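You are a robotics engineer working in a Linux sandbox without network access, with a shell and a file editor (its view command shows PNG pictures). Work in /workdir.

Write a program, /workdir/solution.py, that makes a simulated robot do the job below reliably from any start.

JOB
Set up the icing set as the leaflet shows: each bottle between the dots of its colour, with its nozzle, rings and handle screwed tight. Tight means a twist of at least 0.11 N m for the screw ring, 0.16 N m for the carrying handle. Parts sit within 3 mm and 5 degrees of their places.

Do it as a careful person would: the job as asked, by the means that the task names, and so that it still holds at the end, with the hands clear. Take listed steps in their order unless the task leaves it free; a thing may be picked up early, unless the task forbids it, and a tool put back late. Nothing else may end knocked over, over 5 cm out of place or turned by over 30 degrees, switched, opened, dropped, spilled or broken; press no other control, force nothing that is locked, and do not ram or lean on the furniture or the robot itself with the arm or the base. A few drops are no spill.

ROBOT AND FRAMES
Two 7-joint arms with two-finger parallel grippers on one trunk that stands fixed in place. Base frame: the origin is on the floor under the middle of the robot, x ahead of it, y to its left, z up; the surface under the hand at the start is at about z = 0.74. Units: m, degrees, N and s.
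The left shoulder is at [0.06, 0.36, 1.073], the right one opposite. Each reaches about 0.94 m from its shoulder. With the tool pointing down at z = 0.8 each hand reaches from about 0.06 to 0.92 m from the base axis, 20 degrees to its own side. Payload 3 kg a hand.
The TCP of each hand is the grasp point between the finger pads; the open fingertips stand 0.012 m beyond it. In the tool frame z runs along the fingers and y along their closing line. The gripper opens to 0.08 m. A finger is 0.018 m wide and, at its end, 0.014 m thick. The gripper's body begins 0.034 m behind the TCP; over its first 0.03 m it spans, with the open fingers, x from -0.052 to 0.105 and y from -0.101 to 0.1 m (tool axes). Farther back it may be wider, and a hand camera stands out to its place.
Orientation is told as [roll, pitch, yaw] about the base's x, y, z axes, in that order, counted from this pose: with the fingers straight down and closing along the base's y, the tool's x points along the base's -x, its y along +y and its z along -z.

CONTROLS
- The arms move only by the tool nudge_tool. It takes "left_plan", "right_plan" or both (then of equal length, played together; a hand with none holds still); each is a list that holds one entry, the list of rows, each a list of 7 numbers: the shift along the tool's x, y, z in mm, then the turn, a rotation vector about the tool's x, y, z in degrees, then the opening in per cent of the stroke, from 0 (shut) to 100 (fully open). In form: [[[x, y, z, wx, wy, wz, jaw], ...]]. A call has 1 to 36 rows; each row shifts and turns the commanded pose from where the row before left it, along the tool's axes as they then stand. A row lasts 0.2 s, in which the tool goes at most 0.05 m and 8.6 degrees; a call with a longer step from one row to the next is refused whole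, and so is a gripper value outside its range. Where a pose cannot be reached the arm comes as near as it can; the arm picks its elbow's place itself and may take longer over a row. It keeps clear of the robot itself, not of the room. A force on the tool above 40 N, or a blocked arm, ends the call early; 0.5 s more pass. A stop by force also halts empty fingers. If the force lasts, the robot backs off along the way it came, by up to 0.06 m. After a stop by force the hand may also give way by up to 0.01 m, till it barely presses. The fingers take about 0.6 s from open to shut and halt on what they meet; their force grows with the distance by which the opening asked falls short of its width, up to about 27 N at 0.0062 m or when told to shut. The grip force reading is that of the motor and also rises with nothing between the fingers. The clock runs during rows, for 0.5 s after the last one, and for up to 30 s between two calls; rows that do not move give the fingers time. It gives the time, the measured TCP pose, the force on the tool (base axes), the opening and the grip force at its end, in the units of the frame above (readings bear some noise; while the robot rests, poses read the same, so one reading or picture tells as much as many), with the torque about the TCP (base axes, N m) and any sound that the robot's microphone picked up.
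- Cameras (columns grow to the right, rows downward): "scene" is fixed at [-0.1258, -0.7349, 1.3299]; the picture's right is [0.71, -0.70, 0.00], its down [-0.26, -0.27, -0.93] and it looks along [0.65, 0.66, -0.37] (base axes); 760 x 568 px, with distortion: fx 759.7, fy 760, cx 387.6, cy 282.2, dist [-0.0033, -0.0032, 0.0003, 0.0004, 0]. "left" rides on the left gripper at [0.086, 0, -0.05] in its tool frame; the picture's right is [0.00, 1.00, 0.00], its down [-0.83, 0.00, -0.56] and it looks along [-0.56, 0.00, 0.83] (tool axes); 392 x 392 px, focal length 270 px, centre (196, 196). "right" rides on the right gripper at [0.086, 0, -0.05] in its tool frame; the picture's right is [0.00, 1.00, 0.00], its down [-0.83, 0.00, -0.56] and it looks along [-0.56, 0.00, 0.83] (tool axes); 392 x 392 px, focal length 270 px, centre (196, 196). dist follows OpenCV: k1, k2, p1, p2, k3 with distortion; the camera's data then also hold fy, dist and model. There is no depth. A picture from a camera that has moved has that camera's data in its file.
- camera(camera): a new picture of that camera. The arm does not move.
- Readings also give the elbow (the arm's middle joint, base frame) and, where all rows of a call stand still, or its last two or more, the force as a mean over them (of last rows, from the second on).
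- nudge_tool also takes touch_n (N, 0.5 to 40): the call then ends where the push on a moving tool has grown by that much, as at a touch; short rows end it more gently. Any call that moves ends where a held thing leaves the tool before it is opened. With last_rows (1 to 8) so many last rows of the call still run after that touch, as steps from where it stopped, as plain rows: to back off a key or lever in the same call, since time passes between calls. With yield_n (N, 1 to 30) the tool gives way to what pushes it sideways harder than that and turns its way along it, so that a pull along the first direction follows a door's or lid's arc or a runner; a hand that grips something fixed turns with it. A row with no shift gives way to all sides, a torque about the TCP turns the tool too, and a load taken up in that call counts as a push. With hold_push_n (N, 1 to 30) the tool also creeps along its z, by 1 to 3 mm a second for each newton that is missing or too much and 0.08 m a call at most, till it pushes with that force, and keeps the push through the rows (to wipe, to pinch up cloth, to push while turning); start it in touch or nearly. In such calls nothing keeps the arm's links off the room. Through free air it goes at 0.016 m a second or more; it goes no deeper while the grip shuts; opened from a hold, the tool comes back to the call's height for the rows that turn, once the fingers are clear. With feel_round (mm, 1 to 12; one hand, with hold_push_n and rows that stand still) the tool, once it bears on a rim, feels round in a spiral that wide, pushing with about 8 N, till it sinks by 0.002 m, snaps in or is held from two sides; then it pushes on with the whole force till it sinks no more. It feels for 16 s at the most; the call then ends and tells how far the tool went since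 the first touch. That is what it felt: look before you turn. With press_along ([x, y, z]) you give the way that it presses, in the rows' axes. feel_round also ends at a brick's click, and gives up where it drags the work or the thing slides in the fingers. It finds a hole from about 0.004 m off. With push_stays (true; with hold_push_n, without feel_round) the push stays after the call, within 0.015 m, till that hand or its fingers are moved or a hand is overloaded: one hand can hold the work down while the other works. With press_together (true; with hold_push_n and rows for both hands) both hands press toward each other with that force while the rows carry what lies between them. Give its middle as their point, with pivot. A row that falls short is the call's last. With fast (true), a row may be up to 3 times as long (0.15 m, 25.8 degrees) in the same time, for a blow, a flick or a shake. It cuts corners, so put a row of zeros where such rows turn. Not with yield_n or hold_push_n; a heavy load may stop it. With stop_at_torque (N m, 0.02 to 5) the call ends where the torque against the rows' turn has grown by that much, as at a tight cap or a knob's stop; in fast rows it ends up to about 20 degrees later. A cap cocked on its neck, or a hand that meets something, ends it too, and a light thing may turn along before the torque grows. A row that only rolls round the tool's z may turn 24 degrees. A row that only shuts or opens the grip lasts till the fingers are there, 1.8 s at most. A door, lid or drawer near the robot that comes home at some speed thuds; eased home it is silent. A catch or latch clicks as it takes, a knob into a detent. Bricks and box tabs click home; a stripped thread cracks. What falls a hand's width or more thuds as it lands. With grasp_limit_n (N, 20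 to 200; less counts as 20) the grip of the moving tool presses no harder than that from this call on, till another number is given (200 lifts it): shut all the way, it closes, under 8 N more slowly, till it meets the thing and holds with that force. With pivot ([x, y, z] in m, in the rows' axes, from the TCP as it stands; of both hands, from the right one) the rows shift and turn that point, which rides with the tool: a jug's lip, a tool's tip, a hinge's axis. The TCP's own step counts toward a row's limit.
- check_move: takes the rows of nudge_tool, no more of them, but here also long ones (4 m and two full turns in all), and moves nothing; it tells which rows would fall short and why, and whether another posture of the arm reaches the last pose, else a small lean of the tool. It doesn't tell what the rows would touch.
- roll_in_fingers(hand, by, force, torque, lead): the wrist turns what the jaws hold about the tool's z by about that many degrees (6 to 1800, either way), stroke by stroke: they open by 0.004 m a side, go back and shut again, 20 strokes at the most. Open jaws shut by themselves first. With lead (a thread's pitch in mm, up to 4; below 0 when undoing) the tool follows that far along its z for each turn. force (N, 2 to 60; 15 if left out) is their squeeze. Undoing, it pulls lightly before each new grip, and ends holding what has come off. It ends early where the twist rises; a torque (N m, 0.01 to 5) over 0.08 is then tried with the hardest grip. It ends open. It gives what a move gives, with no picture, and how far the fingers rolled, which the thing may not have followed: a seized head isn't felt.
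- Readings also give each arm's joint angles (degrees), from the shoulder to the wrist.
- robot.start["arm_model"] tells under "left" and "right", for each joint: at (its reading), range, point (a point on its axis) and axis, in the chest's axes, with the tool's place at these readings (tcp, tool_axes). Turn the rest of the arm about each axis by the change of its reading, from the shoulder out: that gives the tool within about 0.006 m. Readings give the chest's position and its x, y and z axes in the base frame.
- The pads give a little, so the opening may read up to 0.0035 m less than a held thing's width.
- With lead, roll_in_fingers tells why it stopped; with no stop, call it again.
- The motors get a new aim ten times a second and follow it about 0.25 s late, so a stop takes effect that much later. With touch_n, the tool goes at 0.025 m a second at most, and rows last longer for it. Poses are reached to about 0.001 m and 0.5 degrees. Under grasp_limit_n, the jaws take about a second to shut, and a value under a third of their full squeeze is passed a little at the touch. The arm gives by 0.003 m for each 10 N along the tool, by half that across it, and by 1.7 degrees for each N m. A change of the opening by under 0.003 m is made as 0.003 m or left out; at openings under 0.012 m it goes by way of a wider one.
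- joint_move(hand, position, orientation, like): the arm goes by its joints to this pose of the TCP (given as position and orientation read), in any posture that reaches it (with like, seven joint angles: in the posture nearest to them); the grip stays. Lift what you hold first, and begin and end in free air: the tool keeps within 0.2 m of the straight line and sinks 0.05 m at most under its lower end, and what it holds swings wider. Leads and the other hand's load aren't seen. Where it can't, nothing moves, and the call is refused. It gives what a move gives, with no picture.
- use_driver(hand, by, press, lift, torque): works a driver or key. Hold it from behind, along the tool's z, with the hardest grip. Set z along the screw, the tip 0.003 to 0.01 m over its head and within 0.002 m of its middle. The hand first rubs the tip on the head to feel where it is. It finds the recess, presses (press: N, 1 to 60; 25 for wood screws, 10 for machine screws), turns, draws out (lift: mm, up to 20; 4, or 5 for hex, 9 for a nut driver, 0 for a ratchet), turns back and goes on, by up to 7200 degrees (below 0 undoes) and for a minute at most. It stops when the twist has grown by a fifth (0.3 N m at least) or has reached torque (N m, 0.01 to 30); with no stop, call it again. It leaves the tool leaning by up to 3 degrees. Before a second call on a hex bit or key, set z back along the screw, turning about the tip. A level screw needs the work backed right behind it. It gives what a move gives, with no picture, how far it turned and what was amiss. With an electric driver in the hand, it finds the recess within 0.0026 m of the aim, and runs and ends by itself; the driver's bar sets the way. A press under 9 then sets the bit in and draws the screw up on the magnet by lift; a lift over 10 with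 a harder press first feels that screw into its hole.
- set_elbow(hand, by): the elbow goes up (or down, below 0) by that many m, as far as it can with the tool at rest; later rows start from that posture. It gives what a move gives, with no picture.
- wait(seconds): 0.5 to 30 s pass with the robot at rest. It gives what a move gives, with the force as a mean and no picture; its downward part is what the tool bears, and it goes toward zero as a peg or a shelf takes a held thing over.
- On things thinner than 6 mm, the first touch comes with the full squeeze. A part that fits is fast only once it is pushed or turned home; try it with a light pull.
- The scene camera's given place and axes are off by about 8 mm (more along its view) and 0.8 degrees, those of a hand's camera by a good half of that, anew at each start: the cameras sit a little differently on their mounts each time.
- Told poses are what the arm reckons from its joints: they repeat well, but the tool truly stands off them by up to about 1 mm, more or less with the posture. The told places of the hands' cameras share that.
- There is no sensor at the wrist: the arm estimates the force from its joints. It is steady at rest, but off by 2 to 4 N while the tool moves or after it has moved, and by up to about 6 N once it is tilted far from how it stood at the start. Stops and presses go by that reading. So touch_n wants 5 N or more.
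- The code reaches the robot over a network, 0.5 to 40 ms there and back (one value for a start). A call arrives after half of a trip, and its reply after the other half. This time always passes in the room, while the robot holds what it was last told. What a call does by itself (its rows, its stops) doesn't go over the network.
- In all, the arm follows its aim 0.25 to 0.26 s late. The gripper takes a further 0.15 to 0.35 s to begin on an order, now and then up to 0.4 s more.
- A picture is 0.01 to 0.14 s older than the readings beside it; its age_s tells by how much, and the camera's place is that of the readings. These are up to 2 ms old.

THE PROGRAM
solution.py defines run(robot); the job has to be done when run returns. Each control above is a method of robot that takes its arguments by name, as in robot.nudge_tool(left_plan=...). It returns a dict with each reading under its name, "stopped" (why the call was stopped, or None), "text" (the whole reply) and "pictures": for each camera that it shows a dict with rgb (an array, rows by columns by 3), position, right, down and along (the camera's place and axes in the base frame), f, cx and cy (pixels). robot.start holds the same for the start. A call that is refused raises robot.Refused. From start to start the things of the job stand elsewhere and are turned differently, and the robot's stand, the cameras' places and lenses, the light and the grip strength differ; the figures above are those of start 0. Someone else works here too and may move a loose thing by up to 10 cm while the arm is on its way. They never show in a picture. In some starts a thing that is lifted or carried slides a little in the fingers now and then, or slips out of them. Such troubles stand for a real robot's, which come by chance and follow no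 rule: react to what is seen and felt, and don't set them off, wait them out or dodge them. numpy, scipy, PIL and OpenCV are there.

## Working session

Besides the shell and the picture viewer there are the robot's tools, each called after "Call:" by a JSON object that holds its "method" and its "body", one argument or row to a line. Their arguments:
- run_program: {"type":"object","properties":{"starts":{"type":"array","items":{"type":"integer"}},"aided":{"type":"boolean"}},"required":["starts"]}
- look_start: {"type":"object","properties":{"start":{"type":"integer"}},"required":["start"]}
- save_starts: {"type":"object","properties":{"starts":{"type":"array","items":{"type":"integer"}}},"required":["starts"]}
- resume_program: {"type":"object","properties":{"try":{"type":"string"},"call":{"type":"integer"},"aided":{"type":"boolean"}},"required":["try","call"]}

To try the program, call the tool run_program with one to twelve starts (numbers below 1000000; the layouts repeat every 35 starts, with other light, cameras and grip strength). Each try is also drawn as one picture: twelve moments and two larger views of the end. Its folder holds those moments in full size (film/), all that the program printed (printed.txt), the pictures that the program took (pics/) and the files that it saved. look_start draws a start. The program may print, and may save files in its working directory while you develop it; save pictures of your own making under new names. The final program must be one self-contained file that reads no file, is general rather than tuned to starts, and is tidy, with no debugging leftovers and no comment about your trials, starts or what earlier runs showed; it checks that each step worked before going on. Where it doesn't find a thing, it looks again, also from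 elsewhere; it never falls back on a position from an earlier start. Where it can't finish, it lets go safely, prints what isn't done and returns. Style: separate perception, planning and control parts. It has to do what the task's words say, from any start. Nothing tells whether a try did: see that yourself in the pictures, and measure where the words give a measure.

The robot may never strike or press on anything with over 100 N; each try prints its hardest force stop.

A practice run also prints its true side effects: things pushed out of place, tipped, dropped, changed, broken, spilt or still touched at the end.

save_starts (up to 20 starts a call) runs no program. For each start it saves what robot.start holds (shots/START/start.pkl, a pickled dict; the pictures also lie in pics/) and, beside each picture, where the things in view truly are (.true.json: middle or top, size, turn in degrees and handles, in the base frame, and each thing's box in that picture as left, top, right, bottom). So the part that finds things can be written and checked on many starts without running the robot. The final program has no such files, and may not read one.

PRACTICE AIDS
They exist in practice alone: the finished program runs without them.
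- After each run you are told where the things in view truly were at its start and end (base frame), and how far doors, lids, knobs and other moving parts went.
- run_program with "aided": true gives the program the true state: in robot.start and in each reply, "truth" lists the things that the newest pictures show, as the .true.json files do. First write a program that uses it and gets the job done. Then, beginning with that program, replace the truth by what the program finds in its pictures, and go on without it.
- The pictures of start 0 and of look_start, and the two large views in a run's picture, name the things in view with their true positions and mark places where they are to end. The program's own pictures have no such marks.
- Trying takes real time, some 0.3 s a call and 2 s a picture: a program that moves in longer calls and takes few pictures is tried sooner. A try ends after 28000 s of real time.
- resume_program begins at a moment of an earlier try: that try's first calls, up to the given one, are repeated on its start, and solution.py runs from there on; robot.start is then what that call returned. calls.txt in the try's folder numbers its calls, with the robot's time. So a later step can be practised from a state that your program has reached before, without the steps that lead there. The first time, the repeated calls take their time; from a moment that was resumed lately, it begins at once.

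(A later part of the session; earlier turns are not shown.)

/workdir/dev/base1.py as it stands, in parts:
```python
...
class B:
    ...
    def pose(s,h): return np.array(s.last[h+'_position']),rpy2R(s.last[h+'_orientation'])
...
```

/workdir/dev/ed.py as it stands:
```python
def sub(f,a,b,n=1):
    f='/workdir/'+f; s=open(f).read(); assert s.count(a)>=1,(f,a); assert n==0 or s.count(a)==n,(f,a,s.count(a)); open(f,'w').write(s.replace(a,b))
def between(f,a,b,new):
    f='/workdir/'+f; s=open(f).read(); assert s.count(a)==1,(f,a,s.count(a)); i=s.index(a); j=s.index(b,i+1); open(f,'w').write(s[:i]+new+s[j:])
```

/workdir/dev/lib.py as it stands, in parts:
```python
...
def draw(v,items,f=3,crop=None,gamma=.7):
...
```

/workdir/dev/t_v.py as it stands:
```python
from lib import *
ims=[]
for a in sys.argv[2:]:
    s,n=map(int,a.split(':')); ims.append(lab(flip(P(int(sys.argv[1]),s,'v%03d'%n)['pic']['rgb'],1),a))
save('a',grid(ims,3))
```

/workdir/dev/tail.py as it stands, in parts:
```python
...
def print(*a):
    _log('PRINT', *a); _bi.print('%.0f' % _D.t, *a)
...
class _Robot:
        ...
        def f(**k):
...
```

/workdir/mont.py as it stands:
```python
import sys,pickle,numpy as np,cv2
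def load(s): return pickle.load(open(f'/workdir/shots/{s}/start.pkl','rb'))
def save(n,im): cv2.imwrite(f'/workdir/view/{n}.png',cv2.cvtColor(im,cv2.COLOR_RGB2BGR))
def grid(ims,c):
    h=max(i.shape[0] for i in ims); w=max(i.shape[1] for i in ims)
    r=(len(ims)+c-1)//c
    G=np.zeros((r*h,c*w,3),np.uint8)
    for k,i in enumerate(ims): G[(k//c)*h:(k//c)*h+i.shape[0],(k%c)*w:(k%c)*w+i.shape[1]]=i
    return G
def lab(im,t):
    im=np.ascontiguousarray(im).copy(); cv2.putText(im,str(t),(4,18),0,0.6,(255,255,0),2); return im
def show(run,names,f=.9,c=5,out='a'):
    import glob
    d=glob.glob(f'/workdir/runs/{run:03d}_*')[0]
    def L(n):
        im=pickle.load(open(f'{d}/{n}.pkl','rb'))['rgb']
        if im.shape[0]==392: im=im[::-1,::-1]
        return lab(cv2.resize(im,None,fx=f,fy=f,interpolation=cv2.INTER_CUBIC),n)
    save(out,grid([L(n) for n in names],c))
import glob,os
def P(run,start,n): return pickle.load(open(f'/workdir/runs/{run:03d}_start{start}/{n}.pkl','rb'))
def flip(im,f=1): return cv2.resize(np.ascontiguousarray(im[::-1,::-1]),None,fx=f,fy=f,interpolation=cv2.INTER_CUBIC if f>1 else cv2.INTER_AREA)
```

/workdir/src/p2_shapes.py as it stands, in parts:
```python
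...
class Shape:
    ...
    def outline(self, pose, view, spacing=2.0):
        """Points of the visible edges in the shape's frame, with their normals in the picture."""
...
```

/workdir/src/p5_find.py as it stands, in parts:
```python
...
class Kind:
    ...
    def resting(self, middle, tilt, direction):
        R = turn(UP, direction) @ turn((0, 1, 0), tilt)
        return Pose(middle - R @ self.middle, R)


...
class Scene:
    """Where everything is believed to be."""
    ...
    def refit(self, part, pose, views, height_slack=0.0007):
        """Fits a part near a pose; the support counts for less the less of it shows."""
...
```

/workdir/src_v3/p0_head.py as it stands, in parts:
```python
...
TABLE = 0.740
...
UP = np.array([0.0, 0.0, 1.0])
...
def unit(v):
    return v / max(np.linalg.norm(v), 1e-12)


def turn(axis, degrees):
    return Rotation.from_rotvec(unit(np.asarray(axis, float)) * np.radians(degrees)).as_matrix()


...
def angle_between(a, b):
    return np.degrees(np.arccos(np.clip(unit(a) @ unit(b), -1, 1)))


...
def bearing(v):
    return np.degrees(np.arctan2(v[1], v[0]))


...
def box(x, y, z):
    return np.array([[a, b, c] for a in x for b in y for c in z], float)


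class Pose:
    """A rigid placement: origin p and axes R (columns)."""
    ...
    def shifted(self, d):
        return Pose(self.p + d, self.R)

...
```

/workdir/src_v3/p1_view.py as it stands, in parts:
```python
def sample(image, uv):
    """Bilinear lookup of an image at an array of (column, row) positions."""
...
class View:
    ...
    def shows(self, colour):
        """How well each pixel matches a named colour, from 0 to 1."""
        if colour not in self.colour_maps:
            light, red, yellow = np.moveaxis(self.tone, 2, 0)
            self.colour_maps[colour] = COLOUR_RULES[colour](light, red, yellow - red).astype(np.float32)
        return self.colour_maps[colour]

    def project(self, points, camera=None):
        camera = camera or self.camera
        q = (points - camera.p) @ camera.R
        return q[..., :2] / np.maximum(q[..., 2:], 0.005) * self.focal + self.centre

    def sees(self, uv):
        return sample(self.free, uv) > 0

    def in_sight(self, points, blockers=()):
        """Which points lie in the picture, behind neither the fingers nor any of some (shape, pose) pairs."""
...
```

```bash
cd /workdir; ./L 16 33 1060 1100 230 | head -30; ./L 16 27 470 500 200 | grep -v "refit" | head -20;  ./L 16 27 695 760 200 | grep -v "refit" | head -30
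```

```text
1060.6 #415 nudge l 15 [0.3398,0.4713,1.079] [-0.0,0.0,0.0] F [2.3,0.9,0.1] op 0.0799 
1064.3 #416 nudge r 12 [0.6769,-0.281,1.0907] [-0.0,20.0,0.0] F [1.1,-0.2,0.6] op 0.0799 
1066.1 #418 nudge r 6 [0.6767,-0.1006,1.0905] [-0.0,20.0,0.0] F [0.3,-1.5,1.5] op 0.0799 
1066.1 find handle [87,88,89,90,91] 3.7s | 0.46 at [0.5554,0.1245,0.8446] tilt 0.2 err [-15.6,15.5,-4.4] tilt 23 | 0.34 at [0.5794,0.1128,0.7838] tilt 78.6 err [8.4,3.8,-65.2] tilt 23
1066.1 PRINT Setback: the handle was not found.
1066.1 == screw_handle
1066.1 DUMP 5 search
1066.1 == search handle
1074.1 #420 nudge r 14 [0.3405,-0.47,1.0794] [0.0,0.0,0.0] F [0.4,-0.3,1.6] op 0.0799 
1076.4 #421 nudge l 8 [0.5774,0.4405,1.0904] [-0.0,20.0,0.0] F [-0.2,0.2,0.2] op 0.0799 
1078.4 #423 nudge l 7 [0.5768,0.2403,1.0901] [0.0,20.0,0.0] F [-0.1,0.3,-0.5] op 0.0799 
1080.4 #425 nudge l 7 [0.5763,0.0402,1.09] [0.0,20.0,0.0] F [1.3,0.4,-0.1] op 0.0799 
1084.4 #427 nudge l 14 [0.4079,0.348,1.0826] [-0.0,5.0,-0.0] F [1.0,0.1,0.7] op 0.0799 STOP stopped in row 12 (left hand): the arm was blocked; the commanded pose is now the measured one {the left forearm leant on something,up to 
1084.4 PRINT Setback: stopped in row 12 (left hand): the arm was blocked; the commanded pose is now the measured one.
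1084.4 == screw_handle
1084.4 DUMP 6 search
1084.4 == search handle
1086.3 #428 nudge l 7 [0.5764,0.4389,1.0911] [0.0,20.0,-0.0] F [0.9,-0.6,0.7] op 0.0799 {hardest press of base,trunk or arm so far: 50 N,stops so far: 1}
1088.3 #430 nudge l 7 [0.5767,0.2393,1.0905] [0.0,20.0,0.0] F [0.3,-0.4,-0.6] op 0.0799 {hardest press of base,trunk or arm so far: 50 N,stops so far: 1}
1090.3 #432 nudge l 7 [0.5775,0.0394,1.0907] [0.0,20.0,0.0] F [1.1,-1.8,-0.4] op 0.0799 {hardest press of base,trunk or arm so far: 50 N,stops so far: 1}
1094.1 #434 nudge l 14 [0.4194,0.3248,1.0827] [-0.0,6.0,-0.0] F [0.5,-0.6,-0.3] op 0.0799 STOP stopped in row 11 (left hand): the arm was blocked (forearm on something outside); the commanded pose is now the measured one {the left
1094.1 PRINT Setback: stopped in row 11 (left hand): the arm was blocked (forearm on something outside); the commanded pose is now the measured one.
1094.1 == screw_handle
1094.1 DUMP 7 search
1094.1 == search handle
1096.1 #435 nudge l 7 [0.5768,0.4397,1.0904] [0.0,20.0,0.0] F [-0.3,-0.8,-0.9] op 0.0799 {hardest press of base,trunk or arm so far: 50 N,stops so far: 2}
1098.1 #437 nudge l 7 [0.5774,0.2399,1.0905] [0.0,20.0,0.0] F [2.1,0.8,-1.3] op 0.0799 {hardest press of base,trunk or arm so far: 50 N,stops so far: 2}
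 472.1 #160 nudge l 14 {touch_n: 12} [0.6125,-0.102,0.7549] [0.0,-0.0,-80.0] F [-2.1,2.4,2.1] op 0.0476 
 473.8 #161 nudge l 1 [0.6124,-0.1019,0.7548] [0.0,-0.0,-80.0] F [-1.5,2.2,1.1] op 0.0326 
 475.1 #162 nudge l 3 [0.6121,-0.1015,0.7847] [0.0,-0.0,-80.0] F [-1.1,2.7,0.8] op 0.0326 
 475.1 -- insert
 478.6 #163 nudge l 24 [0.6591,0.0371,0.9282] [-0.0,-0.0,-71.0] F [-1.5,1.2,0.4] op 0.0 STOP stopped in row 14 (left hand): the held thing left the tool; the commanded pose is now the measured one {he
 478.6 PRINT Setback: stopped in row 14 (left hand): the held thing left the tool; the commanded pose is now the measured one.
 479.3 #164 nudge l 1 [0.6592,0.0371,0.9282] [0.0,-0.0,-71.0] F [-2.0,1.7,-0.6] op 0.0 
 480.6 #165 nudge l 1 [0.6592,0.0371,0.9282] [0.0,-0.0,-71.0] F [-2.0,1.8,-0.6] op 0.0473 
 482.0 #166 nudge l 4 [0.6587,0.0378,1.0287] [0.0,-0.0,-71.0] F [-0.7,0.8,-0.3] op 0.0473 
 482.0 DUMP 2 search
 482.0 == search ring
 484.8 #167 nudge l 11 [0.6473,0.038,0.9745] [0.0,19.0,-4.0] F [-1.1,0.8,1.0] op 0.0799 
 487.4 #169 nudge l 10 [0.6537,0.048,0.974] [0.0,19.0,-64.0] F [-0.7,0.3,-0.4] op 0.0799 
 487.4 find ring [39,40] 0.5s | 0.89 at [0.6495,0.0076,0.7464] tilt 0.0 err [0.5,-0.4,-0.6] tilt 0 | 0.64 at [0.6495,0.0076,0.7479] tilt 180.0 err [0.5,-0.4,0.9] tilt 0
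 487.4 == screw_ring chocolate
 487.4 plan ring 0.1s (left,cost 0.13,{height: 0.015,angle: 0,width: 0.0332,opening: 0.047,short: 0.0,risk: np.float64(0.0)},[0.649,0.008,0.754],[0.61,0.04,38.36,49.19],[0.72,0.209,0.86],[0.59,0.0,45.
 487.4 -- take ring
 489.6 #171 nudge l 5 [0.649,0.0076,0.8546] [0.0,0.0,-80.0] F [0.6,1.6,-0.1] op 0.05 
 490.8 #173 nudge l 3 [0.6495,0.0076,0.7957] [0.0,0.0,-80.0] F [-0.1,2.1,1.4] op 0.0469 
 494.2 #174 nudge l 14 {touch_n: 12} [0.6498,0.0075,0.7547] [0.0,0.0,-80.0] F [-1.4,1.3,1.3] op 0.0469 
 695.5 #211 nudge l 3 [0.479,0.0186,0.9101] [0.0,0.0,-80.0] F [-0.9,2.6,0.9] op 0.0496 
 698.9 #212 nudge l 14 {touch_n: 12} [0.4791,0.0189,0.8693] [0.0,0.0,-80.0] F [-1.3,1.5,0.9] op 0.0496 
 700.5 #213 nudge l 1 [0.4789,0.019,0.8693] [0.0,0.0,-80.0] F [-1.2,1.5,1.2] op 0.0309 
 701.8 #214 nudge l 3 [0.4788,0.019,0.9002] [-0.0,0.0,-80.0] F [-2.2,2.3,0.7] op 0.0 STOP stopped in row 3 (left hand): the held thing left the tool; the commanded pose is now the measured one 
 701.8 PRINT Setback: stopped in row 3 (left hand): the held thing left the tool; the commanded pose is now the measured one.
 702.5 #215 nudge l 1 [0.4789,0.019,0.9002] [-0.0,0.0,-80.0] F [-2.2,2.3,0.7] op 0.0 
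 703.6 #216 nudge l 1 [0.4789,0.019,0.9002] [-0.0,0.0,-80.0] F [-2.2,2.3,0.7] op 0.05 
 705.0 #217 nudge l 4 [0.4787,0.0189,0.9998] [-0.0,0.0,-80.0] F [-1.2,2.0,-0.7] op 0.05 
 705.0 DUMP 4 search
 705.0 == search handle
 707.8 #218 nudge l 11 [0.4666,0.021,0.9748] [0.0,19.0,-14.0] F [-1.8,2.0,1.6] op 0.0799 
 710.4 #220 nudge l 10 [0.476,0.031,0.9749] [-0.0,19.0,-74.0] F [-1.4,0.8,0.4] op 0.0799 
 710.4 find handle [49,50] 6.3s | 0.72 at [0.4782,0.0189,0.8093] tilt 0.1 err [1.2,-0.1,-0.7] tilt 0 | 0.10 at [0.5176,-0.0605,0.7592] tilt 83.2 err [40.6,-79.5,-50.8] tilt 0
 710.4 == screw_handle
 710.4 plan handle 0.1s (left,cost 0.04,{height: 0.131,angle: 0,width: 0.0307,opening: 0.05,short: 0.0,risk: np.float64(0.0)},[0.478,0.019,0.87],[0.45,0.15,33.76,49.61],[0.699,0.158,0.911],[0.58,0.0,5
 710.4 -- take handle
 717.9 #222 nudge l 5 [0.4784,0.0189,0.9703] [0.0,0.0,-89.0] F [-0.6,1.5,1.0] op 0.05 
 719.1 #224 nudge l 3 [0.4781,0.0181,0.91] [-0.0,0.0,-89.0] F [-1.7,1.0,0.1] op 0.05 
 722.5 #225 nudge l 14 {touch_n: 12} [0.4783,0.0184,0.8689] [-0.0,0.0,-89.0] F [-0.3,2.1,0.8] op 0.05 
 723.8 #226 nudge l 1 [0.4782,0.0183,0.8689] [-0.0,0.0,-89.0] F [-0.3,2.1,0.8] op 0.0309 
 725.0 #227 nudge l 3 [0.4779,0.0178,0.8993] [-0.0,0.0,-89.0] F [-1.0,2.8,-0.8] op 0.0309 
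 725.0 -- insert
 730.8 #228 nudge l 24 [0.6986,0.1575,0.9308] [0.0,-0.0,-60.0] F [0.6,3.2,-0.5] op 0.0309 
 730.8 TRUE carrying handle [0.698,0.158,0.872] yaw 155.0 tilt 1 was [0.477,0.019,0.81]
 730.8 held handle 52 sup 0.74 base moved [0.6,-1.4,-1.8] turn [0.9,0.2,-0.0] at [0.6986,0.1571,0.8723] tilt 0.8 err [0.6,-0.9,0.3] tilt 1
 730.8 caddy sup 0.80 seen 0.44 [0.4,0.2,0.4] [0.6994,0.1581,0.7408] turn 0.1
 730.8 caddy sup 0.80 seen 0.44 [0.4,0.2,0.4] [0.6994,0.1581,0.7408] turn 0.1
 731.8 #230 nudge l 1 [0.6992,0.1576,0.9232] [1.0,-1.0,-60.0] F [-0.8,3.0,0.7] op 0.0309 
 733.3 #231 nudge l 7 {touch_n: 6} [0.6995,0.1575,0.918] [1.0,-1.0,-60.0] F [1.0,2.9,0.5] op 0.0309 STOP stopped in row 5 (left hand): TOUCH 
 733.3 TOUCH handle [1.1,-0.4,8.6]
```

```bash
cd /workdir; grep -E "#(41[0-5]|42[1-7]) " runs/016_start33/log.txt | cut -c1-420; grep -E "#(207|208|209|210) " runs/016_start13/log.txt | cut -c1-200; grep " j" runs/016_start33/log.txt | grep "nudge l" | awk '{for(i=1;i<=NF;i++) if($i ~ /^j-?[0-9]/) print $1,$i}' | awk 'NR%14==0'
```

```text
1052.7   #410 view 87 left
1054.8   #411 nudge l 7  [0.6771, 0.2401, 1.0903] [0.0, 20.0, 0.0] F [1.5, 0.3, -1.2] op 0.0799 j44,38,-52,72,28,103,-4  
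1054.8   #412 view 88 left
1056.8   #413 nudge l 7  [0.6336, 0.0449, 1.0828] [0.0, 13.0, -3.0] F [0.4, 0.6, -0.2] op 0.0799 j61,36,-48,76,28,93,11  
1056.8   #414 view 89 left
1060.6   #415 nudge l 15  [0.3398, 0.4713, 1.079] [-0.0, 0.0, 0.0] F [2.3, 0.9, 0.1] op 0.0799 j35,-68,-45,155,-41,87,18  
1076.4   #421 nudge l 8  [0.5774, 0.4405, 1.0904] [-0.0, 20.0, 0.0] F [-0.2, 0.2, 0.2] op 0.0799 j104,-27,-100,103,-24,94,10  
1076.4   #422 view 92 left
1078.4   #423 nudge l 7  [0.5768, 0.2403, 1.0901] [0.0, 20.0, 0.0] F [-0.1, 0.3, -0.5] op 0.0799 j125,-28,-101,102,-19,92,29  
1078.4   #424 view 93 left
1080.4   #425 nudge l 7  [0.5763, 0.0402, 1.09] [0.0, 20.0, 0.0] F [1.3, 0.4, -0.1] op 0.0799 j160,-39,-112,84,-22,94,48  
1080.4   #426 view 94 left
1084.4   #427 nudge l 14  [0.4079, 0.348, 1.0826] [-0.0, 5.0, -0.0] F [1.0, 0.1, 0.7] op 0.0799 j62,-53,-49,145,-35,83,35 STOP stopped in row 12 (left hand): the arm was blocked; the commanded pose is now the measured one {'the left forearm leant on something, up to 66 N': '', 'hardest press of base, trunk or arm so far': '50 N', 'stops so far': 1}
 673.4   #207 nudge l 15 {'touch_n': 6} [0.4, -0.1026, 0.8376] [-172.0, 88.0, 58.0] F [0.0, 2.4, 0.4] op 0.0093 j55,65,26,80,-81,126,-29 STOP stopped in row 14 (left hand): TOUCH 
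 674.6   #208 nudge l 1  [0.4, -0.1026, 0.8375] [-172.0, 88.0, 58.0] F [0.0, 2.1, 0.2] op 0.0251 j55,65,26,80,-81,126,-29  
 675.7   #209 nudge l 4  [0.3679, -0.1394, 0.8356] [-172.0, 88.0, 58.0] F [-0.4, 2.4, 0.7] op 0.0251 j61,69,26,71,-80,129,-32  
 676.7   #210 nudge l 2  [0.3682, -0.1393, 0.8357] [-172.0, 88.0, 58.0] F [-0.5, 2.4, 0.6] op 0.0251 j61,69,26,71,-80,129,-32  
84.9 j6,30,16,111,-10,49,8
116.5 j17,26,13,126,-11,30,48
161.1 j15,35,19,92,-16,64,-10
461.2 j30,57,21,65,-20,61,-39
564.0 j18,17,31,132,-16,34,-30
846.2 j10,11,16,107,16,70,62
932.0 j17,9,-6,102,5,89,10
1011.1 j23,-58,-37,156,-31,79,8
1088.3 j124,-33,-98,101,-23,93,32
```

View /workdir/runs/016_start33/film.png

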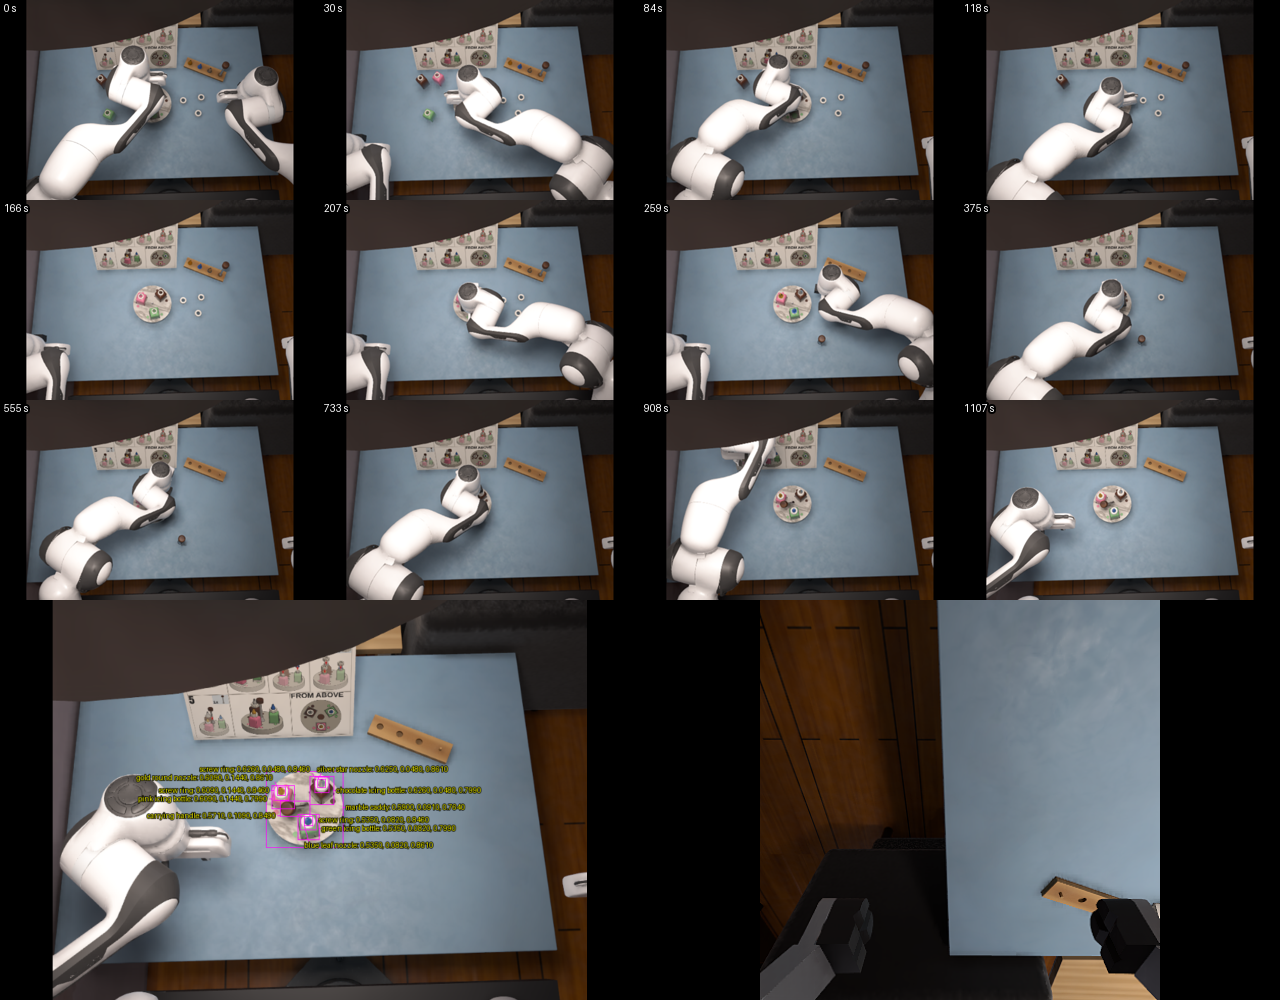

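```bash
cd /workdir; ./L 16 11 198 277 200 | grep -v "^ *[0-9.]* *#" | grep -v "refit ring" | cut -c1-210 | head -36; for f in runs/01[46]_*/log.txt; do grep -A6 "    TOUCH" $f | grep -E "    TOUCH|INSERTED" | awk '{$1="";printf "%s |",$0}'; echo; done | grep . | cut -c1-260
```

```text
 198.1 refit green bottle [35,36,37,38,39] sup 0.79 seen 1.00 moved [-1.4,-0.7,0.5] at [0.6935,0.3741,0.7627] tilt 89.0 err [-1.5,2.1,0.7] tilt 90 yaw 3.2
 198.1 refit handle [35,36,37,38,39] sup 0.79 seen 0.77 moved [-2.3,0.6,1.2] at [0.7908,-0.1021,0.8217] tilt 0.1 err [1.8,-0.1,-2.3] tilt 0
 198.1 refit gold nozzle [35,36,37,38,39] sup 0.72 seen 0.57 moved [0.4,0.6,-0.1] at [0.778,0.0662,0.7655] tilt 0.0 err [1.0,1.2,-1.5] tilt 0
 198.1 refit blue nozzle [35,36,37,38,39] sup 0.84 seen 0.57 moved [1.2,0.7,-0.2] at [0.7823,0.0115,0.7654] tilt 0.0 err [1.3,1.5,-1.6] tilt 0
 198.1 refit silver nozzle [35,36,37,38,39] sup 0.78 seen 0.58 moved [2.1,-0.9,-0.2] at [0.7867,-0.0439,0.7653] tilt 0.0 err [1.7,1.1,-1.7] tilt 0
 198.1 find pink bottle [35,36,37,38,39] 1.2s | 0.42 at [0.7732,0.3291,0.7661] tilt 102.2 err [2.2,9.1,-24.9] tilt 40 yaw 4.3 | 0.21 at [0.7694,0.327,0.7891] tilt 0.1 err [-1.6,7.0,-1.9] tilt 40 yaw -
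 198.1 PRINT Setback: the pink bottle was not found.
 198.1 == seat_bottle green
 198.1 plan green bottle 0.1s None
 198.1 plan green bottle 0.1s (left,cost 1.77,{height: 0.066,angle: -90,width: 0.0439,opening: 0.057,short: 0.0,risk: np.float64(0.0)},[0.709,0.385,0.761],[0.57,0.24,33.57,-34.97],[0.383,-0.1,0.762],[
 198.1 plan green bottle 0.2s (right,cost 2.99,{height: 0.066,angle: 80,width: 0.0439,opening: 0.057,short: 0.0,risk: np.float64(0.0)},[0.383,-0.1,0.762],[0.32,-6.69,-4.39,41.72],[0.4,-0.1,0.806],[0.5
 198.1 DUMP 5 relay
 198.1 -- relay green bottle
 198.1 -- take green bottle
 198.1 -- inspect green bottle
 211.2 find green bottle [40,41] 1.7s | 0.43 at [0.6806,0.3625,0.7618] tilt 89.2 err [-14.4,-9.5,-0.2] tilt 90 yaw -7.2 | 0.16 at [0.6807,0.3631,0.7888] tilt 0.1 err [-14.3,-8.9,26.8] tilt 90 yaw 24.0
 211.2 DUMP 6 search
 211.2 == search green bottle
 218.3 find green bottle [42,43] 0.9s | 0.87 at [0.6941,0.3739,0.7622] tilt 88.9 err [-0.9,1.9,0.2] tilt 90 yaw 1.9 | 0.19 at [0.6864,0.3822,0.7891] tilt 0.1 err [-8.6,10.2,27.1] tilt 90 yaw -6.3
 218.3 plan green bottle 0.1s None
 218.3 plan green bottle 0.1s (left,cost 1.46,{height: 0.066,angle: -90,width: 0.0439,opening: 0.057,short: 0.0,risk: np.float64(0.0)},[0.708,0.384,0.763],[0.57,1.27,32.24,-36.42],[0.383,-0.1,0.762],[
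 218.3 plan green bottle 0.2s (right,cost 2.99,{height: 0.066,angle: 80,width: 0.0439,opening: 0.057,short: 0.0,risk: np.float64(0.0)},[0.383,-0.1,0.762],[0.32,-6.69,-4.39,41.72],[0.4,-0.1,0.806],[0.5
 218.3 -- inspect green bottle
 225.8 find green bottle [44,45] 1.7s | 0.43 at [0.6793,0.3615,0.7622] tilt 89.0 err [-15.7,-10.5,0.2] tilt 90 yaw -7.2 | 0.18 at [0.6824,0.3687,0.7881] tilt 0.2 err [-12.6,-3.3,26.1] tilt 90 yaw -0.1
 225.8 DUMP 7 search
 225.8 == search green bottle
 232.8 find green bottle [46,47] 1.1s | 0.86 at [0.694,0.3738,0.7623] tilt 88.7 err [-1.0,1.8,0.3] tilt 90 yaw 1.3 | 0.17 at [0.689,0.3803,0.7889] tilt 0.1 err [-6.0,8.3,26.9] tilt 90 yaw -16.3
 232.8 plan green bottle 0.1s None
 232.8 plan green bottle 0.0s (left,cost 1.41,{height: 0.066,angle: -90,width: 0.0439,opening: 0.057,short: 0.0,risk: np.float64(0.0)},[0.707,0.384,0.763],[0.57,1.46,32.0,-36.65],[0.383,-0.1,0.762],[0
 232.8 plan green bottle 0.2s (right,cost 2.99,{height: 0.066,angle: 80,width: 0.0439,opening: 0.057,short: 0.0,risk: np.float64(0.0)},[0.383,-0.1,0.762],[0.32,-6.69,-4.39,41.72],[0.4,-0.1,0.806],[0.5
 232.8 -- inspect green bottle
 241.0 find green bottle [48,49] 3.1s | 0.45 at [0.679,0.3616,0.7627] tilt 88.5 err [-16.0,-10.4,0.7] tilt 90 yaw -3.8 | 0.18 at [0.6822,0.3638,0.7897] tilt 0.2 err [-12.8,-8.2,27.7] tilt 90 yaw 14.6
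 241.0 DUMP 8 search
 241.0 == search green bottle
 248.0 find green bottle [50,51] 0.9s | 0.84 at [0.694,0.3737,0.7627] tilt 88.0 err [-1.0,1.7,0.7] tilt 90 yaw 1.5 | 0.19 at [0.689,0.3798,0.7892] tilt 0.1 err [-6.0,7.8,27.2] tilt 90 yaw -16.9
 248.0 plan green bottle 0.1s None
 TOUCH gold nozzle [-0.4, 0.3, 7.2] | INSERTED gold nozzle [-0.9, 1.6, -0.7] |
 TOUCH silver nozzle [-0.2, -0.2, 6.1] | INSERTED silver nozzle [-2.2, 1.4, -1.0] |
 TOUCH pink bottle [-0.2, -0.7, 23.5] | INSERTED pink bottle [-0.6, -0.3, 0.9] | TOUCH silver nozzle [-0.1, 0.6, 2.7] | INSERTED silver nozzle [1.9, 1.9, 1.2] |
 TOUCH pink bottle [-0.0, 0.1, 23.8] | INSERTED pink bottle [-0.1, -0.1, 0.5] |
 TOUCH chocolate bottle [1.3, -0.4, 23.0] | INSERTED chocolate bottle [2.6, -0.7, 0.3] |
 TOUCH handle [0.3, 0.1, 8.3] | TOUCH handle [-1.0, -0.0, 4.3] | INSERTED handle [-0.3, 0.1, 0.0] | TOUCH handle [1.5, -0.3, 8.4] |
 TOUCH pink bottle [0.4, -0.4, 24.2] | INSERTED pink bottle [-0.7, 0.3, 0.9] | TOUCH chocolate bottle [0.2, 0.1, 3.4] | TOUCH handle [0.4, -0.1, 8.4] |
 TOUCH ring [0.0, -0.7, 3.2] | INSERTED ring [-1.3, -1.9, 0.8] |
 TOUCH pink bottle [0.1, 0.8, 24.0] | INSERTED pink bottle [-0.5, 0.1, 0.8] |
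 TOUCH pink bottle [-0.2, -0.5, 18.0] | INSERTED pink bottle [-1.8, 0.8, 0.6] | TOUCH handle [1.1, -0.4, 8.6] | TOUCH handle [0.6, -0.6, 5.9] | INSERTED handle [1.6, 0.2, 1.5] |
 TOUCH gold nozzle [-0.1, -0.0, 6.6] | INSERTED gold nozzle [0.2, 0.4, 0.1] |
 TOUCH pink bottle [0.9, 0.1, 23.6] | INSERTED pink bottle [-1.1, 1.2, 0.9] | TOUCH green bottle [0.5, 0.1, 25.2] | INSERTED green bottle [-0.2, -0.6, 1.0] | TOUCH chocolate bottle [0.5, -0.3, 23.1] | INSERTED chocolate bottle [1.8, -3.4, 0.3] | TOUCH handle [
 TOUCH pink bottle [0.4, -0.3, 23.8] | INSERTED pink bottle [-1.0, 1.1, 0.1] | TOUCH green bottle [0.4, 0.7, 23.9] | INSERTED green bottle [-0.4, -1.7, 0.5] |
 TOUCH handle [0.6, -0.4, 6.9] | INSERTED handle [0.2, 0.3, -0.9] |
```

```bash
cd /workdir; cp -r src src_v4; cd dev; cat > t_as.py <<'E'
from lib import *
import time
def scene_dump(run,start,n):
    d=P(run,start,'scene%02d'%n); S=Scene(); f=lambda p:p and Pose(*p)
    S.caddy,S.leaflet,S.table=f(d['caddy']),f(d['leaflet']),d['table']
    for p,(q,s) in zip([S.rack]+S.parts,d['parts']): p.pose,p.seated=f(q),s
    return S
E
grep -n "find pink" ../runs/016_start11/log.txt | cut -c1-70 | sed -n 3,12p;  grep -n -E "find handle|DUMP" ../runs/016_start33/log.txt | cut -c1-70; grep -n -E "find blue|DUMP" ../runs/016_start8/log.txt | cut -c1-70; python t_v.py 16 33:54 33:55 33:56 33:57 8:24 8:25
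```

```text
83:  82.6     find pink bottle [15, 16] 9.8s | 0.44 at [0.7551, 0.3222
120: 127.9     find pink bottle [20] 0.9s | 0.32 at [0.7527, 0.3207, 0
129: 133.1     find pink bottle [21, 22] 1.7s | 0.32 at [0.7575, 0.320
137: 143.4     find pink bottle [21, 22, 23, 24] 2.4s | 0.32 at [0.760
152: 160.7     find pink bottle [25, 26, 27, 28, 29] 0.7s | 0.27 at [0
165: 177.5     find pink bottle [30, 31, 32, 33, 34] 0.9s | 0.49 at [0
186: 198.1     find pink bottle [35, 36, 37, 38, 39] 1.2s | 0.42 at [0
294: 291.4     find pink bottle [60, 61, 62, 63, 64] 0.9s | 0.28 at [0
307: 310.0     find pink bottle [65, 66, 67, 68, 69] 0.8s | 0.46 at [0
328: 330.3     find pink bottle [70, 71, 72, 73, 74] 1.2s | 0.43 at [0
32:  35.3     find handle [1, 2, 3, 4, 5, 6, 7, 8, 9, 10, 11] 102.3s |
180: 209.6     DUMP 1 relay
453: 823.7     DUMP 2 search
460: 829.1     find handle [43, 44] 9.6s | 0.47 at [0.5533, 0.1244, 0.
465: 846.2     find handle [43, 44, 45, 46] 11.4s | 0.46 at [0.5534, 0
477: 872.3     find handle [47, 48, 49, 50, 51] 5.1s | 0.43 at [0.555,
490: 893.5     find handle [52, 53, 54, 55, 56] 6.5s | 0.31 at [0.5979
503: 918.8     find handle [57, 58, 59, 60, 61] 5.4s | 0.45 at [0.556,
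506: 918.8     DUMP 3 search
520: 941.8     find handle [62, 63, 64, 65, 66] 7.0s | 0.50 at [0.986,
533: 965.0     find handle [67, 68, 69, 70, 71] 4.8s | 0.32 at [0.5989
546: 990.6     find handle [72, 73, 74, 75, 76] 6.5s | 0.45 at [0.5556
549: 990.6     DUMP 4 search
563:1015.4     find handle [77, 78, 79, 80, 81] 6.7s | 0.41 at [0.5542
576:1040.3     find handle [82, 83, 84, 85, 86] 6.1s | 0.30 at [0.5556
589:1066.1     find handle [87, 88, 89, 90, 91] 3.7s | 0.46 at [0.5554
592:1066.1     DUMP 5 search
604:1084.4     DUMP 6 search
615:1094.1     DUMP 7 search
37:  35.6     find blue nozzle [1, 2, 3, 4, 5, 6, 7, 8, 9, 10, 11] 0.3
158: 176.4     DUMP 1 search
170: 181.1     find blue nozzle [25, 26] 0.1s | 0.79 at [0.7921, -0.07
```

```bash
cd /workdir/dev; cat > x_tumble.py <<'E'
from t_as import *
def colour_blobs(views, colour, near, size):
    """The places in space round a point where the views agree on a patch of a colour and size, best first."""
    step = size / 4
    span = np.arange(-0.2, 0.2, step)
    grid = np.stack(np.meshgrid(near[0] + span, near[1] + span, TABLE + np.arange(0, 0.19, step), indexing="ij"), -1)
    uvs = [view.project(grid) for view in views]
    seen = np.array([view.sees(uv) for view, uv in zip(views, uvs)])
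    shown = np.array([sample(view.shows(colour), uv) for view, uv in zip(views, uvs)])
    agreed = ((shown * seen).sum(0) / np.maximum(seen.sum(0), 2)) ** 2
    score = ndimage.gaussian_filter(agreed, 2, mode="constant") - 0.8 * ndimage.gaussian_filter(agreed, 6, mode="constant")
    peaks = (score == ndimage.maximum_filter(score, 9)) & (score > 0.04)
    return grid[peaks][np.argsort(-score[peaks])], np.sort(score[peaks])[::-1]
def align(shape, pose, views, reach, blur):
    offsets = np.linspace(-reach, reach, 9)
    shifts = box(offsets, offsets, offsets)
    total, count = np.zeros(len(shifts)), 30
    for view in views:
        points, normals = shape.outline(pose, view, 5.0)
        keep = view.in_sight(pose @ points)
        if keep.any():
            nx, ny = normals[keep].T
            grain = sample(view.soft[blur], view.project(pose @ points[keep] + shifts[:, None]))
            total += grain[..., 0] @ (nx * nx - ny * ny) + grain[..., 1] @ (2 * nx * ny)
            count += keep.sum()
    return total.max() / count, pose.shifted(shifts[total.argmax()])
def tumble(kind, spot, views, step=15):
    for v in views: v.soft=[cv2.GaussianBlur(v.grain,(0,0),s) for s in (2.0,1.0,0.3)]
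    trials=[]
    for tilt in np.arange(0,181,step):
        n=int(360*np.sin(np.radians(tilt))/step)+1
        for d in np.arange(n)*360/n:
            p=kind.resting(spot,tilt,d)
            if (p@kind.shape.points)[:,2].min()>TABLE-kind.size*.7: trials.append(p)
    reach=.6*kind.size
    best=sorted((align(kind.shape,p,views,reach,0) for p in trials),key=lambda s:-s[0])[:8]
    print(len(trials),[(round(s,2),int(angle_between(p.axis,UP)),int(bearing(p.axis))) for s,p in best])
    for level in (1,2):
        step/=2; reach/=2; out=[]
        for _,p in best:
            m=p@kind.middle
            Rs=[p.R@turn((1,0,0),a)@turn((0,1,0),b) for a in (-step,0,step) for b in (-step,0,step)]
            out.append(max((align(kind.shape,Pose(m-R@kind.middle,R),views,reach,level) for R in Rs),key=lambda s:s[0]))
        best=sorted(out,key=lambda s:-s[0])[:8//2**level+2]
        print([(round(s,2),int(angle_between(p.axis,UP)),int(bearing(p.axis))) for s,p in best])
    return best
if __name__=='__main__':
  ims=[]
  for run,st,dump,ns,idx,key in ((16,11,3,[15,16],0,'pink'),(16,11,4,[21,22],0,'pink'),(16,11,7,[44,45],1,'green'),(16,33,2,[43,44],3,'handle'),(16,8,1,[25,26],8,'blue')):
    S=scene_dump(run,st,dump); part=S.parts[idx]; part.pose=None; views=[V(run,st,n) for n in ns]; t=tr(views[-1],key)[0]
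    t0=time.time(); B,sc=colour_blobs(views,part.colour,np.array(t['centre'])+.03,part.kind.size); print(part.name,t['centre'],t['tilt'],B[:3].round(3).tolist(),sc[:3].round(2),'%.1fs'%(time.time()-t0))
    best=tumble(part.kind,B[0],views)
    F=sorted([S.refit(part,p,views,.003) for s,p in best],key=lambda f:-f.support)
    print([(round(f.support,2),((f.pose@part.shape.middle-t['centre'])*1e3).round(1).tolist(),int(angle_between(f.pose.axis,UP))) for f in F[:2]],'%.1fs'%(time.time()-t0))
    ims.append(draw(views[0],[(part.shape,F[0].pose)],2,300))
  save('a',grid(ims,5))
E
python x_tumble.py
```

```text
pink bottle [0.771, 0.32, 0.791] 40 [[0.772, 0.326, 0.762], [0.838, 0.447, 0.751], [0.799, 0.249, 0.762]] [0.7  0.11 0.1 ] 0.1s
111 [(np.float64(0.34), 119, -171), (np.float64(0.31), 135, -169), (np.float64(0.3), 75, 0), (np.float64(0.29), 89, 0), (np.float64(0.27), 105, 0), (np.float64(0.26), 89, -172), (np.float64(0.26), 119, 171), (np.float64(0.24), 105, 180)]
[(np.float64(0.45), 141, 178), (np.float64(0.43), 119, -171), (np.float64(0.4), 112, -171), (np.float64(0.38), 119, -179), (np.float64(0.35), 75, 0), (np.float64(0.33), 82, 0)]
[(np.float64(0.52), 146, -175), (np.float64(0.49), 119, -175), (np.float64(0.47), 116, -175), (np.float64(0.47), 119, -175)]
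[(np.float64(0.58), [-0.8, 2.4, -6.2], 123), (np.float64(0.56), [-0.9, 2.7, -6.1], 123)] 2.8s
pink bottle [0.771, 0.32, 0.791] 40 [[0.75, 0.321, 0.762], [0.788, 0.321, 0.762], [0.821, 0.436, 0.768]] [0.69 0.69 0.57] 0.1s
111 [(np.float64(0.34), 105, 180), (np.float64(0.34), 135, -169), (np.float64(0.33), 119, -171), (np.float64(0.28), 119, 171), (np.float64(0.28), 89, -172), (np.float64(0.25), 135, 169), (np.float64(0.24), 89, 172), (np.float64(0.24), 75, 180)]
[(np.float64(0.45), 134, -179), (np.float64(0.42), 127, 179), (np.float64(0.42), 127, -179), (np.float64(0.4), 141, -178), (np.float64(0.39), 112, 180), (np.float64(0.38), 97, -172)]
[(np.float64(0.51), 138, -175), (np.float64(0.5), 131, -176), (np.float64(0.47), 130, -173), (np.float64(0.45), 144, -171)]
[(np.float64(0.51), [-14.6, 1.2, -5.4], 140), (np.float64(0.49), [-14.3, 0.9, -6.0], 139)] 3.0s
green bottle [0.695, 0.372, 0.762] 90 [[0.69, 0.367, 0.762], [0.8, 0.378, 0.806]] [0.72 0.25] 0.1s
111 [(np.float64(0.3), 105, 29), (np.float64(0.28), 75, 45), (np.float64(0.28), 119, 34), (np.float64(0.28), 89, 43), (np.float64(0.24), 89, 28), (np.float64(0.23), 119, -137), (np.float64(0.23), 89, -144), (np.float64(0.22), 105, -135)]
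[(np.float64(0.52), 89, 36), (np.float64(0.51), 89, 35), (np.float64(0.46), 82, 37), (np.float64(0.42), 97, 37), (np.float64(0.34), 97, -142), (np.float64(0.32), 112, 34)]
[(np.float64(0.6), 89, 36), (np.float64(0.58), 86, 37), (np.float64(0.57), 89, 35), (np.float64(0.53), 93, 37)]
[(np.float64(0.87), [-0.9, 1.0, 0.2], 90), (np.float64(0.87), [-0.9, 1.0, 0.2], 89)] 4.0s
handle [0.571, 0.109, 0.849] 23 [[0.555, 0.127, 0.905], [0.63, 0.044, 0.755], [0.607, 0.059, 0.819]] [0.69 0.64 0.6 ] 0.3s
189 [(np.float64(0.29), 14, 154), (np.float64(0.26), 14, 102), (np.float64(0.26), 14, -154), (np.float64(0.25), 0, 0), (np.float64(0.24), 29, 119), (np.float64(0.24), 29, -149), (np.float64(0.23), 29, 89), (np.float64(0.22), 29, -120)]
[(np.float64(0.39), 16, 127), (np.float64(0.39), 16, 129), (np.float64(0.37), 10, 135), (np.float64(0.34), 23, 138), (np.float64(0.34), 10, 160), (np.float64(0.31), 22, -149)]
[(np.float64(0.44), 16, 129), (np.float64(0.43), 16, 127), (np.float64(0.43), 19, 131), (np.float64(0.43), 15, 135)]
[(np.float64(0.7), [-1.8, 2.7, -2.5], 19), (np.float64(0.66), [-3.5, 3.8, -3.3], 17)] 5.1s
blue nozzle [0.79, -0.072, 0.774] 0 [[0.79, -0.074, 0.762]] [0.7] 1.0s
189 [(np.float64(0.31), 0, 0), (np.float64(0.29), 14, 0), (np.float64(0.29), 150, -30), (np.float64(0.28), 165, -51), (np.float64(0.28), 150, 29), (np.float64(0.28), 14, 51), (np.float64(0.27), 29, 180), (np.float64(0.27), 165, 0)]
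[(np.float64(0.39), 7, 0), (np.float64(0.39), 7, 0), (np.float64(0.38), 10, 6), (np.float64(0.35), 150, -30), (np.float64(0.34), 157, -51), (np.float64(0.34), 169, -45)]
[(np.float64(0.44), 3, 0), (np.float64(0.44), 3, 0), (np.float64(0.43), 5, 7), (np.float64(0.38), 153, -43)]
[(np.float64(0.88), [1.0, -1.9, -2.1], 3), (np.float64(0.88), [1.0, -1.9, -2.1], 3)] 3.0s
```

```bash
cd /workdir/dev; python - <<'E'
from ed import *
between('dev/x_tumble.py','def align(','    total, count','''def align(shape, pose, views, reach, blur):
    rays = np.array([unit(pose @ shape.middle - view.camera.p) for view in views])
    weights, axes = np.linalg.eigh(1.05 * np.eye(3) - rays.T @ rays / len(rays))
    offsets = np.linspace(-reach, reach, 9)
    shifts = box(offsets, offsets, offsets) / np.sqrt(weights) @ axes.T
    shifts = shifts[shifts[:, 2] > TABLE - 0.003 - (pose @ shape.points)[:, 2].min()]
    if not len(shifts): return -1, pose
''')
sub('dev/x_tumble.py','if (p@kind.shape.points)[:,2].min()>TABLE-kind.size*.7: trials.append(p)','trials.append(p)')
sub('dev/x_tumble.py','(round(s,2),','(round(float(s),2),',0)
sub('dev/x_tumble.py','(round(f.support,2),','(round(float(f.support),2),',0)
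E
python x_tumble.py
```

```text
pink bottle [0.771, 0.32, 0.791] 40 [[0.772, 0.326, 0.762], [0.838, 0.447, 0.751], [0.799, 0.249, 0.762]] [0.7  0.11 0.1 ] 0.1s
189 [(0.34, 180, 0), (0.34, 119, -171), (0.32, 135, -169), (0.3, 150, 180), (0.29, 75, 0), (0.29, 89, 0), (0.28, 29, 0), (0.27, 105, 180)]
[(0.44, 119, -171), (0.43, 127, -178), (0.41, 180, 0), (0.4, 142, 180), (0.39, 112, -171), (0.34, 75, 0)]
[(0.49, 119, -175), (0.49, 123, -173), (0.47, 116, -175), (0.47, 138, -174)]
[(0.59, [-11.4, 1.6, -13.5], 124), (0.57, [-0.9, 2.4, -6.0], 123)] 1.8s
pink bottle [0.771, 0.32, 0.791] 40 [[0.75, 0.321, 0.762], [0.788, 0.321, 0.762], [0.821, 0.436, 0.768]] [0.69 0.69 0.57] 0.1s
189 [(0.34, 105, 180), (0.33, 119, -171), (0.32, 135, -169), (0.29, 150, 180), (0.27, 119, 171), (0.26, 89, -172), (0.24, 89, 172), (0.24, 75, 180)]
[(0.42, 127, -178), (0.42, 119, 179), (0.41, 141, -167), (0.39, 127, -179), (0.39, 112, 180), (0.38, 97, -172)]
[(0.47, 123, -175), (0.46, 131, -174), (0.46, 130, -173), (0.45, 116, -175)]
[(0.53, [-14.2, 1.3, -6.4], 138), (0.53, [-13.7, 1.1, -6.9], 136)] 2.1s
green bottle [0.695, 0.372, 0.762] 90 [[0.69, 0.367, 0.762], [0.8, 0.378, 0.806]] [0.72 0.25] 0.1s
189 [(0.29, 105, 29), (0.26, 89, 43), (0.24, 89, 28), (0.23, 89, -144), (0.2, 75, 45), (0.2, 119, 34), (0.2, 119, -137), (0.19, 105, -135)]
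[(0.49, 89, 35), (0.48, 89, 36), (0.4, 97, 37), (0.34, 82, 37), (0.32, 97, -142), (0.3, 112, 34)]
[(0.6, 89, 36), (0.57, 89, 35), (0.55, 86, 37), (0.54, 93, 37)]
[(0.87, [-0.9, 1.0, 0.2], 90), (0.87, [-0.9, 1.0, 0.2], 89)] 2.4s
handle [0.571, 0.109, 0.849] 23 [[0.555, 0.127, 0.905], [0.63, 0.044, 0.755], [0.607, 0.059, 0.819]] [0.69 0.64 0.6 ] 0.2s
189 [(0.3, 14, 154), (0.27, 14, -154), (0.25, 14, 102), (0.24, 29, -149), (0.24, 29, 119), (0.23, 0, 0), (0.23, 14, 51), (0.22, 29, 89)]
[(0.38, 16, 129), (0.38, 16, 127), (0.35, 7, 180), (0.35, 22, 119), (0.34, 10, 160), (0.32, 10, 96)]
[(0.43, 16, 129), (0.43, 16, 127), (0.42, 19, 131), (0.41, 15, 160)]
[(0.7, [-1.8, 3.0, -2.6], 18), (0.66, [-4.8, 1.8, -2.9], 17)] 4.4s
blue nozzle [0.79, -0.072, 0.774] 0 [[0.79, -0.074, 0.762]] [0.7] 0.9s
189 [(0.31, 0, 0), (0.29, 14, 0), (0.28, 14, 51), (0.28, 29, 180), (0.27, 150, -30), (0.27, 150, 29), (0.27, 135, 21), (0.27, 165, -51)]
[(0.39, 7, 0), (0.39, 7, 0), (0.38, 10, 6), (0.35, 30, -165), (0.34, 141, 33), (0.34, 150, -30)]
[(0.44, 3, 0), (0.44, 3, 0), (0.43, 5, 7), (0.38, 138, 32)]
[(0.88, [1.0, -1.8, -2.1], 3), (0.88, [1.0, -1.8, -2.2], 3)] 2.4s
```

View /workdir/view/a.png

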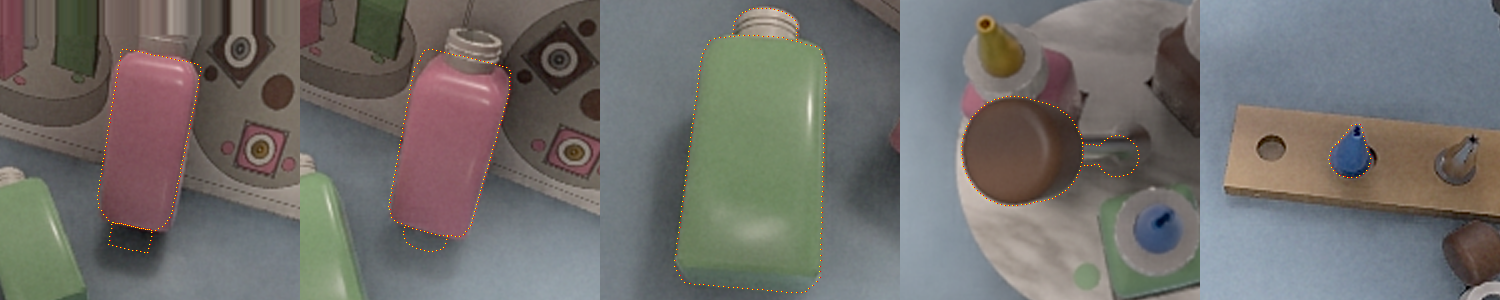

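```bash
cd /workdir/dev; python - <<'E'
from ed import *
sub('dev/x_tumble.py','reach=.6*kind.size','reach=kind.size')
sub('dev/x_tumble.py','np.linspace(-reach, reach, 9)','np.linspace(-reach, reach, 11)')
sub('dev/x_tumble.py',"""    for level in (1,2):
""","""    mid=kind.shape.middle
    best+=[align(kind.shape,p@Pose(2*mid,turn((0,1,0),180)),views,reach,0) for s,p in best[:4]]
    for level in (1,2):
""")
sub('dev/x_tumble.py','reach/=2;','reach/=2.5;')
E
python x_tumble.py
```

```text
pink bottle [0.771, 0.32, 0.791] 40 [[0.772, 0.326, 0.762], [0.838, 0.447, 0.751], [0.799, 0.249, 0.762]] [0.7  0.11 0.1 ] 0.1s
189 [(0.32, 119, -171), (0.3, 180, 0), (0.29, 75, 0), (0.28, 89, 0), (0.28, 135, -169), (0.27, 105, 180), (0.26, 150, 180), (0.26, 89, -172)]
[(0.46, 52, 8), (0.45, 119, -171), (0.43, 127, -178), (0.41, 112, -171), (0.41, 180, 0), (0.39, 112, 180)]
[(0.57, 48, 3), (0.49, 119, -175), (0.49, 123, -173), (0.46, 116, -175)]
[(0.84, [-0.7, 2.2, 0.7], 38), (0.59, [-11.3, 1.6, -13.7], 123)] 3.7s
pink bottle [0.771, 0.32, 0.791] 40 [[0.75, 0.321, 0.762], [0.788, 0.321, 0.762], [0.821, 0.436, 0.768]] [0.69 0.69 0.57] 0.1s
189 [(0.33, 105, 180), (0.31, 119, -171), (0.31, 150, 180), (0.3, 135, -169), (0.26, 119, 171), (0.26, 89, -172), (0.24, 59, 0), (0.24, 75, 180)]
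[(0.46, 52, 1), (0.45, 37, 0), (0.43, 52, 0), (0.43, 127, -178), (0.41, 127, 179), (0.41, 67, 0)]
[(0.59, 41, 5), (0.52, 52, 3), (0.5, 56, 1), (0.49, 127, -176)]
[(0.74, [-0.2, 1.7, 0.5], 39), (0.7, [1.5, 2.2, -0.2], 50)] 4.7s
green bottle [0.695, 0.372, 0.762] 90 [[0.69, 0.367, 0.762], [0.8, 0.378, 0.806]] [0.72 0.25] 0.1s
189 [(0.29, 105, 29), (0.25, 89, 43), (0.24, 89, 28), (0.21, 89, -144), (0.2, 119, 34), (0.2, 75, 45), (0.19, 75, 29), (0.18, 105, 45)]
[(0.5, 90, 35), (0.47, 89, 36), (0.47, 89, 35), (0.39, 97, 37), (0.38, 82, 37), (0.38, 97, 37)]
[(0.6, 89, 36), (0.58, 89, 35), (0.58, 90, 35), (0.54, 93, 37)]
[(0.87, [-0.9, 1.0, 0.2], 90), (0.81, [-0.7, 0.9, -0.1], 89)] 5.2s
handle [0.571, 0.109, 0.849] 23 [[0.555, 0.127, 0.905], [0.63, 0.044, 0.755], [0.607, 0.059, 0.819]] [0.69 0.64 0.6 ] 0.3s
189 [(0.28, 14, 154), (0.24, 14, -154), (0.24, 29, -149), (0.23, 14, 102), (0.22, 14, 51), (0.22, 0, 0), (0.21, 29, 119), (0.21, 29, 89)]
[(0.38, 16, 129), (0.38, 16, 127), (0.36, 23, 138), (0.36, 7, 180), (0.34, 10, 160), (0.31, 10, 96)]
[(0.44, 16, 127), (0.44, 16, 129), (0.42, 19, 131), (0.41, 15, 160)]
[(0.69, [-1.7, 2.7, -2.5], 19), (0.66, [-4.8, 1.8, -2.9], 17)] 11.4s
blue nozzle [0.79, -0.072, 0.774] 0 [[0.79, -0.074, 0.762]] [0.7] 1.4s
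189 [(0.31, 0, 0), (0.29, 14, 0), (0.27, 14, 51), (0.27, 29, 180), (0.27, 150, -30), (0.27, 135, 21), (0.27, 165, -51), (0.27, 150, 29)]
[(0.39, 7, 0), (0.39, 7, 0), (0.38, 10, 6), (0.34, 149, -14), (0.34, 142, 29), (0.34, 134, 31)]
[(0.44, 3, 0), (0.44, 3, 0), (0.43, 5, 7), (0.37, 146, 29)]
[(0.88, [1.1, -1.8, -2.3], 3), (0.88, [0.9, -1.9, -2.0], 3)] 8.0s
```

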